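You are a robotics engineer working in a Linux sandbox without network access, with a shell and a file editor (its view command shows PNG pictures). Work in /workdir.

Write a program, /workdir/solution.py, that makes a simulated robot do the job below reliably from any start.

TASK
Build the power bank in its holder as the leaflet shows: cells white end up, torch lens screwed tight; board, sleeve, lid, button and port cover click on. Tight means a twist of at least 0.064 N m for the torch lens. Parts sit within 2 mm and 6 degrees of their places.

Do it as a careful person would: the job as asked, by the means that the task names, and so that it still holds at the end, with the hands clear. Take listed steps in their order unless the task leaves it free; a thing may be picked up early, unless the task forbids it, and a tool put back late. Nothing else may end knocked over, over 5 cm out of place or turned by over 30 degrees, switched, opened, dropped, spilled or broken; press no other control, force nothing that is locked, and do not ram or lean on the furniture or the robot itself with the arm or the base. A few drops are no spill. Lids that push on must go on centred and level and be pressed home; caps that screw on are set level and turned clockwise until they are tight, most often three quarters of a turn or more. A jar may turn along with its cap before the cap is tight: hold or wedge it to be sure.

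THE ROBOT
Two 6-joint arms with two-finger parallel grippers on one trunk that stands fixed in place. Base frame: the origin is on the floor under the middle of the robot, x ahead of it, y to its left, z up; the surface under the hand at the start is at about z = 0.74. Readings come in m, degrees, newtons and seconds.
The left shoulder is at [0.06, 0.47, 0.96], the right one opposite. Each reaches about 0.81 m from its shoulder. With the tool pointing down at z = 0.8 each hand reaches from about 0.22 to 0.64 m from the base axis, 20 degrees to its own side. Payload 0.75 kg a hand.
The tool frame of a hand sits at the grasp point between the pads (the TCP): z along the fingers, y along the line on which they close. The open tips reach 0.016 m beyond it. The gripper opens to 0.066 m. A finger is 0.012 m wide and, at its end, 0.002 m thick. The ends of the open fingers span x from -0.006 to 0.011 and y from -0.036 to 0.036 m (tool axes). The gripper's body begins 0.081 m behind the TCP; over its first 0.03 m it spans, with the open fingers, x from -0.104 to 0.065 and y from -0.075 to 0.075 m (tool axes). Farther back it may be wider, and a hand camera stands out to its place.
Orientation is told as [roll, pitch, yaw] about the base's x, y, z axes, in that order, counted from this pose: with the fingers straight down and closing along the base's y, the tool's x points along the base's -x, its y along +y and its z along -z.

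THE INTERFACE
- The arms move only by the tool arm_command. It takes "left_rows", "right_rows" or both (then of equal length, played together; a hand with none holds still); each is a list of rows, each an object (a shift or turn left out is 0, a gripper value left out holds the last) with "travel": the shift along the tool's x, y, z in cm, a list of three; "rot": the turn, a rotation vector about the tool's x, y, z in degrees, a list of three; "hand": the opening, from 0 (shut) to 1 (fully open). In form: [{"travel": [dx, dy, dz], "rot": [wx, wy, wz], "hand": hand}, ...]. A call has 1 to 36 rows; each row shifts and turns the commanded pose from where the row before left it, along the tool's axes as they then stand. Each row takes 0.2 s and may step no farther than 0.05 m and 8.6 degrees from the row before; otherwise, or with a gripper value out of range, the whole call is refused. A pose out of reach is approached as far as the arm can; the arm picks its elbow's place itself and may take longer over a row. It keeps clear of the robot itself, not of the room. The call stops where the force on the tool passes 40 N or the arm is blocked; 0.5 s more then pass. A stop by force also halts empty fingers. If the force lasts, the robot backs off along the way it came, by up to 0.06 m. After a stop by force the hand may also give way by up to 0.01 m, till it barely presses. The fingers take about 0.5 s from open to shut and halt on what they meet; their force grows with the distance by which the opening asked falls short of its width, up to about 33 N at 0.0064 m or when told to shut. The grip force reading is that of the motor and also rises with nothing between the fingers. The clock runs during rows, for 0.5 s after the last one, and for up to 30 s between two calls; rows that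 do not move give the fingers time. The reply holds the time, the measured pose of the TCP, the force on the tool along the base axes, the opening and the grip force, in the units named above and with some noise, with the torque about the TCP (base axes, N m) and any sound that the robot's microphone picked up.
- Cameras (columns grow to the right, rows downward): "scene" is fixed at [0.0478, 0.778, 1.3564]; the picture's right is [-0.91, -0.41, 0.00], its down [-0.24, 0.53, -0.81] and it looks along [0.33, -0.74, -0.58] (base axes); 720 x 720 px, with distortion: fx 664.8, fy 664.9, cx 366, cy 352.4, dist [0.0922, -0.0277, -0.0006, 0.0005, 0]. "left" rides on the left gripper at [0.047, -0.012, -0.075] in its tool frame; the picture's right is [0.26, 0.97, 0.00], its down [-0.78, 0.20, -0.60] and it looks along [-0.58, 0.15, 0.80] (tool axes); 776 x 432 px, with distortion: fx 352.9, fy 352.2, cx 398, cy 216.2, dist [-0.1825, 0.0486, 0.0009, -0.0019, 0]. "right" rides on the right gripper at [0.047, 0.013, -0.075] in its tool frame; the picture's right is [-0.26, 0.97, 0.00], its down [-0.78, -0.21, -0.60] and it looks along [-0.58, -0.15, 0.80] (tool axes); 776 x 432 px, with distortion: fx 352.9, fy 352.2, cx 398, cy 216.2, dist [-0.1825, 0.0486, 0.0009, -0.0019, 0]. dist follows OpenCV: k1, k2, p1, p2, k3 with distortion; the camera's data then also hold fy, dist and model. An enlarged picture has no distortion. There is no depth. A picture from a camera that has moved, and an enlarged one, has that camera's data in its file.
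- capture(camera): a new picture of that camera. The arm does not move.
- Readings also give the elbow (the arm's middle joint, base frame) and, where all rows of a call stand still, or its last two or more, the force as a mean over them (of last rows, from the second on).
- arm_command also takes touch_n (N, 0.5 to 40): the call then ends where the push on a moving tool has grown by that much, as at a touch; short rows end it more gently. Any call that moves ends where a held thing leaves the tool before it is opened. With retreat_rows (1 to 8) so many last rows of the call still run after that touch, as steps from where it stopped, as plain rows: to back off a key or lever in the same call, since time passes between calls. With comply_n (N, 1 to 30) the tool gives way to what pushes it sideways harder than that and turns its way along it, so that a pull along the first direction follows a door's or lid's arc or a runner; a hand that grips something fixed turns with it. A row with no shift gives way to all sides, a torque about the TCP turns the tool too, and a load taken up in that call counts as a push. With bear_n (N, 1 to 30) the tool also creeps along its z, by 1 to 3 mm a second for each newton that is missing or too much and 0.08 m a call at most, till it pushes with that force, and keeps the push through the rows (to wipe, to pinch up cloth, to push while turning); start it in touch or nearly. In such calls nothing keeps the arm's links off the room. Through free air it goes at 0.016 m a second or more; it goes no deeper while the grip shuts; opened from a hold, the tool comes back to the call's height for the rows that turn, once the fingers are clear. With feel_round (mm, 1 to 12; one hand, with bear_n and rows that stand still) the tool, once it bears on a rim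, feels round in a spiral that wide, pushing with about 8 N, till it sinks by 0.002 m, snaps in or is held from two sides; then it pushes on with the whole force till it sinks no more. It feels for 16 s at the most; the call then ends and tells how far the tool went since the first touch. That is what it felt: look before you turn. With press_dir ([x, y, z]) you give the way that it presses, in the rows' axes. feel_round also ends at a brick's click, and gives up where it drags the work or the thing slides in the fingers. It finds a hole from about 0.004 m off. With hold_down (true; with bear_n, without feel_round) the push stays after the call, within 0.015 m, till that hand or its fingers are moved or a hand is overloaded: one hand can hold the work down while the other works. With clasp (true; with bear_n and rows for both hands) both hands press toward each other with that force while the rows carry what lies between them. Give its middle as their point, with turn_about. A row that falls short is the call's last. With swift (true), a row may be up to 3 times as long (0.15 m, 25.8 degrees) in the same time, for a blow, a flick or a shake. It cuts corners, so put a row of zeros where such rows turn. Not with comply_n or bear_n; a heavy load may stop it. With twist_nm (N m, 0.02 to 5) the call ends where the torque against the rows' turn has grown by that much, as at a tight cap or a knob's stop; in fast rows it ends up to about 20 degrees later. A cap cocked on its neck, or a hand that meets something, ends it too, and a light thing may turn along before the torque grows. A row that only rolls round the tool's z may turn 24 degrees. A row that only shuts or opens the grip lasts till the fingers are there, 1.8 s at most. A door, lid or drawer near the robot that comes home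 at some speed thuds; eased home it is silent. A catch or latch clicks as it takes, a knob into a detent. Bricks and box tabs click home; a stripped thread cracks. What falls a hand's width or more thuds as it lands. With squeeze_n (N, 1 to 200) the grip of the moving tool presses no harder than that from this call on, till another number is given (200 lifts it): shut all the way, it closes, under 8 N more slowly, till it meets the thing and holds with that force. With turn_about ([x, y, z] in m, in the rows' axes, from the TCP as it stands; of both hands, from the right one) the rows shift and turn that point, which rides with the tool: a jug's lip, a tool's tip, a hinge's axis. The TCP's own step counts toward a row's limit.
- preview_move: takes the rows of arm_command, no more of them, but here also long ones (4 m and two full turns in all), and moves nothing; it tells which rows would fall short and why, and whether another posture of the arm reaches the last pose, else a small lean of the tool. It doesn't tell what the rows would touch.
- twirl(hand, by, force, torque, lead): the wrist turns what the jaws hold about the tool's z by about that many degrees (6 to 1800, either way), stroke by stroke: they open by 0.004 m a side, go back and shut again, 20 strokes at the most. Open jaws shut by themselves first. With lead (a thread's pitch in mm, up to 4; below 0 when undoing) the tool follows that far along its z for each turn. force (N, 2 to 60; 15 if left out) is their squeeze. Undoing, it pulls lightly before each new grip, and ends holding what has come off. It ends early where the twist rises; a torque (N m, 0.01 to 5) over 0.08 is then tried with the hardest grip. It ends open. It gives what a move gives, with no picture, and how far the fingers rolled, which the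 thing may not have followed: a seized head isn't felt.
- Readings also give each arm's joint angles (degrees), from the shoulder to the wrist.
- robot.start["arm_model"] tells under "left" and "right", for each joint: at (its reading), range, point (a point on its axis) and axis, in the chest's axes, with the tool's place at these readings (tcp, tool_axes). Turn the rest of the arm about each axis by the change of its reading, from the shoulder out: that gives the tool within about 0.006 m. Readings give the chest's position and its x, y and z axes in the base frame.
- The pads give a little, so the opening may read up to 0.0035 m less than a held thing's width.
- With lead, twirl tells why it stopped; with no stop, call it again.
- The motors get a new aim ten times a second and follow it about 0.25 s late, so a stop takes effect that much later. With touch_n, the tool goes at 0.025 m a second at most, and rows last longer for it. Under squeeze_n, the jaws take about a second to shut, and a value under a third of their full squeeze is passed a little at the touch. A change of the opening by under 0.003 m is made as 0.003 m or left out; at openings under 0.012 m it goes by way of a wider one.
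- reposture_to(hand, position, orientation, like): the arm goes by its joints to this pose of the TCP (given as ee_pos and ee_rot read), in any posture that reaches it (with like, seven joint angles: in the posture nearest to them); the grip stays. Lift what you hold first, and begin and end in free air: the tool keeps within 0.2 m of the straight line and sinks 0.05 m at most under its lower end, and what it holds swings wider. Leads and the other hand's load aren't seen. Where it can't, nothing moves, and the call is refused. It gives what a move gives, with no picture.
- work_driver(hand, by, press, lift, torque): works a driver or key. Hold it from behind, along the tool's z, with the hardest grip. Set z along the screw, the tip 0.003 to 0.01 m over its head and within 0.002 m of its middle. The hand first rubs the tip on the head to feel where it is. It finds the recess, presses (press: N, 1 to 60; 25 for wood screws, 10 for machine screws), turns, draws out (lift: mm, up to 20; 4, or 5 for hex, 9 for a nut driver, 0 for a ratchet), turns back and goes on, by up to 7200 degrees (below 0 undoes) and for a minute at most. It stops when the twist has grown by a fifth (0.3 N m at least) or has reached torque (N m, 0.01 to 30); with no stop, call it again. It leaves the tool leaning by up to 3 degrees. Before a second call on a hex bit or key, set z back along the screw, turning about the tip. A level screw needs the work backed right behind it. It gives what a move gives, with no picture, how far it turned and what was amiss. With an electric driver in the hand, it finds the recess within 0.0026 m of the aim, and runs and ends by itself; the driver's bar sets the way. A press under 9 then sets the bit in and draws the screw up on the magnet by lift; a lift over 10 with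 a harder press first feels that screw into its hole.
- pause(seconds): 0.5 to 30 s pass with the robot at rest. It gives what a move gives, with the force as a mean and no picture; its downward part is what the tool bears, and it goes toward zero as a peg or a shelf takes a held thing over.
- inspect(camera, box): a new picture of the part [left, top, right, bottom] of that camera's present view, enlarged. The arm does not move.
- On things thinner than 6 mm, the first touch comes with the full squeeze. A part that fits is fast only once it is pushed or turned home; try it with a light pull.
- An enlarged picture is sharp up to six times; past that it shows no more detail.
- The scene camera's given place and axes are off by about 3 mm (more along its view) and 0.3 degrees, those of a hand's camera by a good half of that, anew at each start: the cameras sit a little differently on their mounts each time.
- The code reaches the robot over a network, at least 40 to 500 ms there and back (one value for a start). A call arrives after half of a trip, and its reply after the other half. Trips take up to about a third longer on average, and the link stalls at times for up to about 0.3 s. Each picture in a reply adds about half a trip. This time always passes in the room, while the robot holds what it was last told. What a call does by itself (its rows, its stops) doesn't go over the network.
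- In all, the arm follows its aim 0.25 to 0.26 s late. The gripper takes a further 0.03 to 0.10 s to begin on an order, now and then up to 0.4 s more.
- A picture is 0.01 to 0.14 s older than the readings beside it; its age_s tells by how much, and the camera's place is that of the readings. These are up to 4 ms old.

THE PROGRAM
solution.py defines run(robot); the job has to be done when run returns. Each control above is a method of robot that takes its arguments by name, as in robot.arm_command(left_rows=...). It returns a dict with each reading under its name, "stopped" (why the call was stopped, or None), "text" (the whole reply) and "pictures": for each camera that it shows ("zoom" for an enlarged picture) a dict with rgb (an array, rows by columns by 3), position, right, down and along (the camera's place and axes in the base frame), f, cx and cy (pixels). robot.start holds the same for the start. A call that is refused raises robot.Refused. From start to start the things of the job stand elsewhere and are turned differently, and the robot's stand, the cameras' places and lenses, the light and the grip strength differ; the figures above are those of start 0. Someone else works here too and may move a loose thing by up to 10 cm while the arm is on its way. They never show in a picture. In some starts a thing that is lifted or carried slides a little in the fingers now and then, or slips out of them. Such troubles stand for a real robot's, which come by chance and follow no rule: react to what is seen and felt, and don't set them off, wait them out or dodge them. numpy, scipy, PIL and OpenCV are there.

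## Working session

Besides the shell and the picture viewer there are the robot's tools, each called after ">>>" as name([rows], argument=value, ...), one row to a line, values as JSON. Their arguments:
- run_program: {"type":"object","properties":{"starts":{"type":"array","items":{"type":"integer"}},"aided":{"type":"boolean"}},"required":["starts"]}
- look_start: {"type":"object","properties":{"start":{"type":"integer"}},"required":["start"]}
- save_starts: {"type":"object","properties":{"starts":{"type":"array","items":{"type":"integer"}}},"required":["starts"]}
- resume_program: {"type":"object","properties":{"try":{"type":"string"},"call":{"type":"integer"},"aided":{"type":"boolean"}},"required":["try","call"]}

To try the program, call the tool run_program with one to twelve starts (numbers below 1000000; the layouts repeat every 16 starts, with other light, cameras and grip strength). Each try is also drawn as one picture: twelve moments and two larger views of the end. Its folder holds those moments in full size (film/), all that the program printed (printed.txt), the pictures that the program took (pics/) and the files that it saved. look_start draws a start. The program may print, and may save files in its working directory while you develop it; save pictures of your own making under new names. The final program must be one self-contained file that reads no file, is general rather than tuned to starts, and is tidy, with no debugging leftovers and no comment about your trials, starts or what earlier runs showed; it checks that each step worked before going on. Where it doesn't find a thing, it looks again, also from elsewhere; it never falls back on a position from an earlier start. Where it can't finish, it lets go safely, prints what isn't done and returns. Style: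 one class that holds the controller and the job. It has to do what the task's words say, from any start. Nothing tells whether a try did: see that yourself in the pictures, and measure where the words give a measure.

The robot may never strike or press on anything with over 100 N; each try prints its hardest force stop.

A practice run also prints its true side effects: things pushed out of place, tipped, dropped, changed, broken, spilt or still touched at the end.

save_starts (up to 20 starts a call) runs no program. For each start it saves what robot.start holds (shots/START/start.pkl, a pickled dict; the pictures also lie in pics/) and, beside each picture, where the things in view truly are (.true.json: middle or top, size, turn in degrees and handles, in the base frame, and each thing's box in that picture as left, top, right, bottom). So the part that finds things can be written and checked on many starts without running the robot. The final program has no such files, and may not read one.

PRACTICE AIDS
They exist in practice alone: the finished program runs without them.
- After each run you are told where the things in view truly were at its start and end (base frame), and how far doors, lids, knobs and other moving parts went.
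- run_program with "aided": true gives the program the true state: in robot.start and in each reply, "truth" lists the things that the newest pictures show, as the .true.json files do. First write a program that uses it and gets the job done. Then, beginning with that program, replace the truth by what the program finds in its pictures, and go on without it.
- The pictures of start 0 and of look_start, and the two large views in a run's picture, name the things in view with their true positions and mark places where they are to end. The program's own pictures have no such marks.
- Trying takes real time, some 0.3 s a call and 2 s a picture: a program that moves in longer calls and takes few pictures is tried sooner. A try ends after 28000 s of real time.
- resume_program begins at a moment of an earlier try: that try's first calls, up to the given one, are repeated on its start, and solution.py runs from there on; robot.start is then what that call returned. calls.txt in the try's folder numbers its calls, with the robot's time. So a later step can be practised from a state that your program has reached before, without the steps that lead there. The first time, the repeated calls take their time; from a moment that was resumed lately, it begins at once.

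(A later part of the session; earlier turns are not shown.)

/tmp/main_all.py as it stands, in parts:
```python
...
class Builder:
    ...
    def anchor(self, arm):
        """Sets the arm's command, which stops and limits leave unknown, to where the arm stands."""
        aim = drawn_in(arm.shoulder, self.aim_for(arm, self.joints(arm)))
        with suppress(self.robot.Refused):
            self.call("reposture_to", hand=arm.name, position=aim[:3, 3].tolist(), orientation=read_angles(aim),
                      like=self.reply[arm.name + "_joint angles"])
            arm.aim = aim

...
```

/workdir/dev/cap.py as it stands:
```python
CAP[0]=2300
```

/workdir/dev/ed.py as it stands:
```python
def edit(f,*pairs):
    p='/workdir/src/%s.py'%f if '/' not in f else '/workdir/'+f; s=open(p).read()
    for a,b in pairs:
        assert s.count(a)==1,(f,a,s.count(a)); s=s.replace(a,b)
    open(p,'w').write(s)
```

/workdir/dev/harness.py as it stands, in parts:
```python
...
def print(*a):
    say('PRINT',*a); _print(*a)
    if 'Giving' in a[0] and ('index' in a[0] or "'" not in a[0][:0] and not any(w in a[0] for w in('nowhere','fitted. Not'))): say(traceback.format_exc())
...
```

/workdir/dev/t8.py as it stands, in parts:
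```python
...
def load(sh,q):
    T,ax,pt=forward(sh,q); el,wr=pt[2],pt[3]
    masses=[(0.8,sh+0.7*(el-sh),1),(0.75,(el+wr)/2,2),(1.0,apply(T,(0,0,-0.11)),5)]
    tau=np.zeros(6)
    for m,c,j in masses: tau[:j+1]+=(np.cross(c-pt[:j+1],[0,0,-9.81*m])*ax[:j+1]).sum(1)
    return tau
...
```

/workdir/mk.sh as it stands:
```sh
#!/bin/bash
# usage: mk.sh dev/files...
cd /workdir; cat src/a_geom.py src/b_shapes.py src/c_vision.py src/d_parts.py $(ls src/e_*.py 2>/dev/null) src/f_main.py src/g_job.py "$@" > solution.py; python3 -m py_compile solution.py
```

```bash
cd /workdir && python3 - <<'E'
import sys
sys.path.insert(0,'/workdir/dev'); from ed import edit
edit('f_main',("""            self.anchor(self.arms[k])

    def call""","""        for arm in self.arms:
            self.anchor(arm)

    def call"""))
E
cat dev/dry.py | head -80; cat dev/harness.py; cat runs/030_start64/calls.txt; python3 - <<'E'
import pickle
t=pickle.load(open('/workdir/runs/030_start64/tape.pkl','rb'))
print(t)
E
```

```text
# dry run of solution.py against an ideal robot whose looks always succeed, to catch slips of the pen
import sys,os,pickle,numpy as np
sys.path.insert(0,'/workdir/dev'); import p1
W=p1.world(int(sys.argv[1]) if len(sys.argv)>1 else 0)
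os.makedirs('/tmp/dry',exist_ok=True); os.chdir('/tmp/dry')
exec(compile(open('/workdir/solution.py').read(),'/workdir/solution.py','exec'))
from scipy.spatial.transform import Rotation as Ro
class Dry:
    Refused=ValueError
    def __init__(s):
        s.start=W.robot.start; s.T={h:read_pose(s.start,h) for h in HANDS}; s.M={h:inverse(s.T[h])@camera_pose(s.start['pictures'][h]) for h in HANDS}; s.r=dict(s.start); s.r['stopped']=None; s.r['text']=''
    def arm_command(s,**kw):
        if 'twist_nm' in kw and s.c>=4: kw={k:v[:1] if k.endswith('rows') else v for k,v in kw.items()}
        for h in HANDS:
            for row in kw.get(h+'_rows',[]):
                assert np.linalg.norm(row['travel'])<5 and np.linalg.norm(row['rot'])<8.6
                s.T[h]=s.T[h]@pose(rotation(np.array(row['rot'])*DEG),np.array(row['travel'])/100); s.r['t']+=0.2
                if 'hand' in row: s.r[h+'_width']=max(row['hand']*0.066,G[0]-0.0012)
            s.r[h+'_ee_pos']=s.T[h][:3,3].copy(); s.r[h+'_ee_rot']=Ro.from_matrix(s.T[h][:3,:3]@DOWN).as_euler('xyz',degrees=True)
        s.r['t']+=0.5; s.r['text']=''; s.r['stopped']='twist' if 'twist_nm' in kw and s.count()>4 else None; return dict(s.r)
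    c=0
    def count(s): s.c+=1; return s.c
    def twirl(s,**kw): return dict(s.r)
    reposture_to=twirl
    def capture(s,camera):
        C=s.T[camera]@s.M[camera]; p=dict(s.start['pictures'][camera]); p.update(position=C[:3,3],right=C[:3,0],down=C[:3,1],along=C[:3,2])
        return dict(pictures={camera:p})
G=[0]
looseness=lambda s,q:(np.zeros(6),np.full(6,1e-6))
_grasp=Builder.grasp
def grasp(s,arm,part,grip,*a,**k): G[0]=grip.width; _grasp(s,arm,part,grip,*a,**k)
Builder.grasp=grasp
def survey(s,*a):
    if not s.things:
        s.view_from(s.arms[0],s.vantage(s.arms[0],(0.3,0.3,1.09),(0.4,0.3,0.74)))
        for t in W.things: t.kind=='tray' or s.add_thing(t.kind,t.pose,np.eye(6)*1e-6)
        while s.missing('cell'): s.add_thing('cell',flat_pose(0.3,0.3+0.03*s.missing('cell'),TABLE),np.eye(6)*1e-6)
        s.fixtures=W.fixtures; s.bare=W.bare
Builder.survey=survey
Builder.match=lambda s,v,t,w=0: Record(good=True,count=50,whole=50,share=1,surprise=0,spread=np.eye(6)*1e-8)
Builder.examine=lambda *a: Record(share=1)
def push(s,arm,f,p,*a,_p=Builder.push):
    T=s.tool(arm); r=_p(s,arm,f,p,*a); s.slide(arm,T); s.snapped|=f>20 and not (arm.held and arm.held.kind in('lid','cover')); return r
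Builder.push=push
run(Dry()); print(open('log.txt').read()[-1500:])

import pickle,time,os,json,traceback
np.set_printoptions(suppress=True,precision=2,linewidth=200)
U6=np.r_[[1000]*3,[1/DEG]*3]
LOG=[None]
def say(*a):
    if LOG[0] is None: LOG[0]=open('log.txt','w')
    LOG[0].write(' '.join(map(str,a))+'\n'); LOG[0].flush()
_print=print
def print(*a):
    say('PRINT',*a); _print(*a)
    if 'Giving' in a[0] and ('index' in a[0] or "'" not in a[0][:0] and not any(w in a[0] for w in('nowhere','fitted. Not'))): say(traceback.format_exc())
def fmt(v): return '['+' '.join('%.1f'%x for x in v)+']'
def fp(T):
    if tilt_of(T)>0.4: return fmt(T[:3,3]*1000)+' axis '+str(T[:3,2])
    return fmt(np.r_[T[:3,3]*1000,rotation_vector(T[:3,:3]@rot_z(-yaw_of(T)))[:2]/DEG,yaw_of(T)/DEG])
CAP=[1e9]
class Proxy:
    def __init__(s,robot,n=0): s.r=robot; s.start=robot.start; s.n=n; s.Refused=robot.Refused; s.tape=open('tape.pkl','wb'); s.keep('start',{},robot.start)
    def keep(s,name,kw,r):
        r=dict(r); r['pictures']={k:{a:b for a,b in p.items() if a!='rgb'} for k,p in r.get('pictures',{}).items()}
        pickle.dump((s.n,name,kw,r),s.tape); s.tape.flush()
    def __getattr__(s,name):
        def call(**kw):
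            try: r=getattr(s.r,name)(**kw)
            except s.Refused as e: say('   ! refused',name,e); raise
            s.n+=1; s.keep(name,kw,r)
            if r.get('t',0)>CAP[0]: raise TimeoutError('cap')
            extra=[l[:110] for l in r.get('text','').split('\n') if l and not l.startswith(('left_','right_','chest','t:','left joints','right joints','stops so far'))]
            if extra and name not in('capture','inspect'): say('   !',s.n,extra)
            return r
        return call
def cpu(): return time.process_time()
class Traced(Builder):
    def t(s): return '%d %.0fs'%(s.robot.n,s.reply['t'])
    def look(s,arm,*a,**k):
        v=super().look(arm,*a,**k)
        if s.things: say(s.t(),'look',arm.name[0],' '.join('%s%s:%d/%.2f/%.0f'%(t.kind,'' if t.seen.good else '?',t.seen.count,t.seen.share,t.seen.surprise) for t in s.things if t.seen and (t is arm.held or any(t is w for w in s.watched) or t.seen.count>25 and (not t.seen.good or t.seen.surprise>15))),'hand'+fmt(difference(inverse(arm.held.in_hand),arm.held.in_hand0)*U6) if arm.held else '')
        s.snap(arm,v); return v
    def snap(s,arm,v):
        with open('views.pkl','ab') as f: pickle.dump((s.robot.n,arm.name,v.pose,s.reply[arm.name+'_width'],nudged(arm.mount,arm.error[MOUNT]),[(t.kind,t.pose,t.seen and t.seen.good,t is arm.held) for t in s.things]),f)
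    def attach(s,arm,part,*a):
        super().attach(arm,part,*a); part.in_hand0=inverse(part.in_hand); say(s.t(),'attach',part.kind,'width %.1f'%(s.reply[arm.name+'_width']*1000),s.reply[arm.name+'_gripper_force'])
    def steer(s,arm,goal,slack,point=TIP_MIDDLE,*a,**k):
        s.watch=(goal,point); s.misses=[]
        try: r=super().steer(arm,goal,slack,point,*a,**k)
        finally: s.watch=None
        say(s.t(),'steer',len(s.misses),' '.join(s.misses[-2:])); return r
    def correct(s,arm,miss,point):
        if s.watch: s.misses.append(fmt(miss*U6))
        super().correct(arm,miss,point)
    watch=None; carry=None; pushing=None
    def send(s,arm,*a,**k):
        r=super().send(arm,*a,**k); s.trace(arm); return r
    def trace(s,arm):
        if s.pushing is not None: say('    p',s.robot.n,fmt((apply(s.tool(arm),s.pushing[0])-s.pushing[1])*1000),'F',fmt(s.reply[arm.name+'_ft_force']))
        elif s.watch is None and s.carry is not None and arm.held is s.carry.part:
            D=inverse(s.canted(s.carry.task))@arm.held.pose
            if D[2,3]<s.carry.task.top+0.002 and np.hypot(*D[:2,3])<0.01: say('    f',s.robot.n,fp(D),'F',fmt(s.reply[arm.name+'_ft_force']))
    def push(s,arm,force,point,*a):
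        s.pushing=(point,apply(s.tool(arm),point)); say('   push',force)
        try: super().push(arm,force,point,*a)
        finally: s.pushing=None
    def plan(s,part,task):
        c0=cpu(); c=s.carry=super().plan(part,task)
        if not c: say(s.t(),'PLAN',part.kind,fp(part.pose),'NONE cpu %.1f'%(cpu()-c0)); s.checkpoint('none%d'%s.robot.n); return c
        say(s.t(),'PLAN',c.part.kind,fp(c.part.pose),c.arm.name,'direct%s'%('/%.0f'%(c.task.cant/DEG) if c.task.cant else '') if c.task.base else 'relay '+fp(c.task.offset),'cost %.1f lean %.0f at'%(c.cost,c.grip.lean/DEG),fmt(apply(c.grip.pose,c.grip.pad)*1000),'cpu %.1f'%(cpu()-c0)); return c
    def early_fetch(s):
        c=super().early_fetch()
        if c: say(s.t(),'EARLY PLAN',c.part.kind,fp(c.part.pose),c.arm.name,fp(c.task.offset),'cost %.1f lean %.0f'%(c.cost,c.grip.lean/DEG))
        return c
    def place(s,carry):
        s.carry=carry; part=carry.part; super().place(carry); say(s.t(),'REL',part.kind,fp(inverse(s.goal(carry.task))@part.pose),s.snapped*'snapped')
    def secure(s,part,task):
        n=s.robot.n; r=super().secure(part,task)
        if s.robot.n>n or r and task.force: say(s.t(),'SEC',part.kind,r,fp(inverse(s.goal(task))@part.pose))
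        return r
    def drag(s,part,spot,by):
        say(s.t(),'DRAG',part.kind,fp(part.pose),fmt(spot*1000),fmt(by*1000)); super().drag(part,spot,by); say(s.t(),'  now',fp(part.pose))
    def stroke(s,arm,task):
        r=super().stroke(arm,task); say(s.t(),'stroke %.0f'%(r[0]/DEG),r[1],s.reply[arm.name+'_torque']); return r
    def survey(s,*a,**k):
        r=super().survey(*a,**k); say(s.t(),'SURVEY',' '.join('%s%s'%(t.kind,(t.pose[:2,3]*1000).round().astype(int)) for t in s.things),'MISSING',[k for k in SIGNS if s.missing(k)]); return r
    def search_round(s,kind,near):
        s.checkpoint('round%d'%s.robot.n); say(s.t(),'ROUND',kind,fp(near[0])); c0=cpu(); r=super().search_round(kind,near); say(s.t(),'FOUND' if r else 'NOT FOUND',fp(s.things[-1].pose) if r else '','cpu %.0f'%(cpu()-c0)); return r
    def discover_fallen(s,views,near):
        r=super().discover_fallen(views,near)
        if r:
            c=s.things[-1]; say('  ends',[[None if (w:=whiteness(v,e,s.solids([c]))) is None else round(float(w),2) for v in views] for e in (c.pose,c.pose@UPENDED)])
        return r
    def install(s,kind,*a):
        s.checkpoint(kind); return super().install(kind,*a)
    def absent_cells(s):
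        r=super().absent_cells(); say(s.t(),'AUDIT absent',len(r)); return r
    def checkpoint(s,name):
        d={k:v for k,v in s.__dict__.items() if k not in('robot','reply')}
        pickle.dump((s.robot.n,d,{k:v for k,v in s.reply.items() if k!='pictures'}),open('ck_%s.pkl'%name,'wb'))
    def report(s):
        for a in s.arms: say(a.name,'err',fmt(a.error[JOINTS]/DEG),fmt(a.error[BASE]*U6),fmt(a.error[DRIFT]*U6),fmt(a.error[MOUNT]*U6))
def run(robot):
    s=Traced(Proxy(robot))
    try: s.build()
    except Exception: say(traceback.format_exc()); _print('FAILED at',s.t())
    s.checkpoint('end'); s.report(); say(s.t(),'END cpu %.0f'%cpu())
1 0.8 s reposture_to
(0, 'start', {}, {'stopped': None, 'text': 't: 0.0\nleft_ee_pos: [0.3288, 0.128, 1.0367]\nleft_ee_rot: [0.6, 0.7, -0.1]\nleft_ft_force: [-0.2, -0.9, -0.1]\nleft_torque: [0.02, 0.01, -0.04]\nleft_width: 0.0661\nleft_gripper_force: 0.0\nleft_joint angles: [51.8, 15.6, 0.0, 73.8, 0.2, 91.5, 51.6]\nleft_elbow: [0.1451, 0.362, 1.233]\nright_ee_pos: [0.2742, -0.0892, 1.0635]\nright_ee_rot: [-0.7, 0.5, 0.3]\nright_ft_force: [-0.4, -0.6, 0.3]\nright_torque: [-0.01, 0.04, -0.04]\nright_width: 0.0661\nright_gripper_force: 0.1\nright_joint angles: [60.6, 16.3, 0.0, 67.5, 0.1, 97.0, 60.3]\nright_elbow: [0.129, -0.3469, 1.2312]\nchest position: [-0.0, 0.0001, 0.9601]\nchest axes: [[1.0, 0.0, 0.0], [0.0, 1.0, 0.0], [0.0, 0.0, 1.0]]', 't': 0.0, 'left_ee_pos': [0.3288, 0.128, 1.0367], 'left_ee_rot': [0.6, 0.7, -0.1], 'left_ft_force': [-0.2, -0.9, -0.1], 'left_torque': [0.02, 0.01, -0.04], 'left_width': 0.0661, 'left_gripper_force': 0.0, 'left_joint angles': [51.8, 15.6, 0.0, 73.8, 0.2, 91.5, 51.6], 'left_elbow': [0.1451, 0.362, 1.233], 'right_ee_pos': [0.2742, -0.0892, 1.0635], 'right_ee_rot': [-0.7, 0.5, 0.3], 'right_ft_force':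 [-0.4, -0.6, 0.3], 'right_torque': [-0.01, 0.04, -0.04], 'right_width': 0.0661, 'right_gripper_force': 0.1, 'right_joint angles': [60.6, 16.3, 0.0, 67.5, 0.1, 97.0, 60.3], 'right_elbow': [0.129, -0.3469, 1.2312], 'chest position': [-0.0, 0.0001, 0.9601], 'chest axes': [[1.0, 0.0, 0.0], [0.0, 1.0, 0.0], [0.0, 0.0, 1.0]], 'pictures': {'scene': {'position': array([0.1347, 0.6531, 1.5582]), 'right': array([-0.9337, -0.3581,  0.    ]), 'down': array([-0.278 ,  0.7248, -0.6304]), 'along': array([ 0.2258, -0.5885, -0.7763]), 'f': 675.7, 'cx': 366.0, 'cy': 352.4, 'fy': 675.9, 'dist': array([ 0.0922, -0.0277, -0.0006,  0.0005,  0.    ]), 'model': 'radial', 'age_s': 0.082}, 'right': {'position': array([ 0.2264, -0.0759,  1.1395]), 'right': array([ 0.2511,  0.9679, -0.014 ]), 'down': array([ 0.7811, -0.1941,  0.5935]), 'along': array([ 0.5717, -0.16  , -0.8047]), 'f': 352.9, 'cx': 398.0, 'cy': 216.2, 'fy': 352.2, 'dist': array([-0.1825,  0.0486,  0.0009, -0.0019,  0.    ]), 'model': 'radial', 'age_s': 0.037}, 'left': {'position': array([0.2822, 0.1151, 1.1124]), 'right': array([-0.2539,  0.9672,  0.0122]), 'down': array([0.7822, 0.1979, 0.5908]), 'along': array([ 0.5689,  0.1595, -0.8067]), 'f': 352.9, 'cx': 398.0, 'cy': 216.2, 'fy': 352.2, 'dist': array([-0.1825,  0.0486,  0.0009, -0.0019,  0.    ]), 'model': 'radial', 'age_s': 0.041}}, 'arm_model': {'left': {'at': [51.76, 15.57, 0.0, 73.77, 0.19, 91.54, 51.59], 'range': [[-175.0, 175.0], [-104.0, 70.0], [0.0, 0.0], [2.0, 178.0], [-175.0, 175.0], [-105.0, 126.0], [-175.0, 175.0]], 'point': [[0.06, 0.47, -0.048], [0.06, 0.47, 0.0], [0.06, 0.47, 0.0], [0.1454, 0.3617, 0.273], [0.2691, 0.2046, 0.2753], [0.331, 0.1261, 0.2764], [0.3298, 0.1271, 0.1717]], 'axis': [[0.0, 0.0, -1.0], [0.7854, 0.6189, 0.0], [0.0, 0.0, 0.0], [0.7854, 0.6189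, 0.0], [-0.6189, 0.7854, -0.0114], [0.7855, 0.6189, -0.0033], [0.0121, -0.01, 0.9999]], 'slides': [False, False, False, False, False, False, False], 'tcp': [0.3287, 0.1281, 0.0767], 'tool_axes': [[-0.9999, 0.0023, 0.0114], [0.0024, 0.9999, 0.01], [-0.0113, 0.01, -0.9999]]}, 'right': {'at': [60.61, 16.34, 0.0, 67.53, 0.11, 97.02, 60.31], 'range': [[-175.0, 175.0], [-104.0, 70.0], [0.0, 0.0], [2.0, 178.0], [-175.0, 175.0], [-105.0, 126.0], [-175.0, 175.0]], 'point': [[0.06, -0.47, -0.0481], [0.06, -0.47, 0.0], [0.06, -0.47, 0.0], [0.1295, -0.3467, 0.2711], [0.2271, -0.1734, 0.2925], [0.2759, -0.0868, 0.3032], [0.2749, -0.0881, 0.1985]], 'axis': [[0.0, 0.0, 1.0], [-0.8713, 0.4908, 0.0], [0.0, 0.0, 0.0], [-0.8713, 0.4908, 0.0], [0.488, 0.8663, 0.1069], [-0.8714, 0.4906, 0.0019], [-0.0092, -0.0126, -0.9999]], 'slides': [False, False, False, False, False, False, False], 'tcp': [0.2741, -0.0893, 0.1035], 'tool_axes': [[-1.0, -0.0046, 0.0085], [-0.0047, 0.9999, -0.0125], [-0.0084, -0.0126, -0.9999]]}}})
```

```bash
cd /workdir && sed -i "s/s.r=dict(s.start); /s.r={k:v for k,v in s.start.items() if k not in('arm_model','pictures')}; /" dev/dry.py && ./mk.sh dev/harness.py dev/cap.py && timeout 550 python3 dev/dry.py 3 | tail -4
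```

```text
left err [0.0 0.0 0.0 0.0 0.0 0.0] [0.0 0.0 0.0 0.0 0.0 0.0] [0.0 0.0 0.0 0.0 0.0 0.0] [0.0 0.0 0.0 0.0 0.0 0.0]
right err [0.0 0.0 0.0 0.0 0.0 0.0] [0.0 0.0 0.0 0.0 0.0 0.0] [0.0 0.0 0.0 0.0 0.0 0.0] [0.0 0.0 0.0 0.0 0.0 0.0]
600 788s END cpu 30
```

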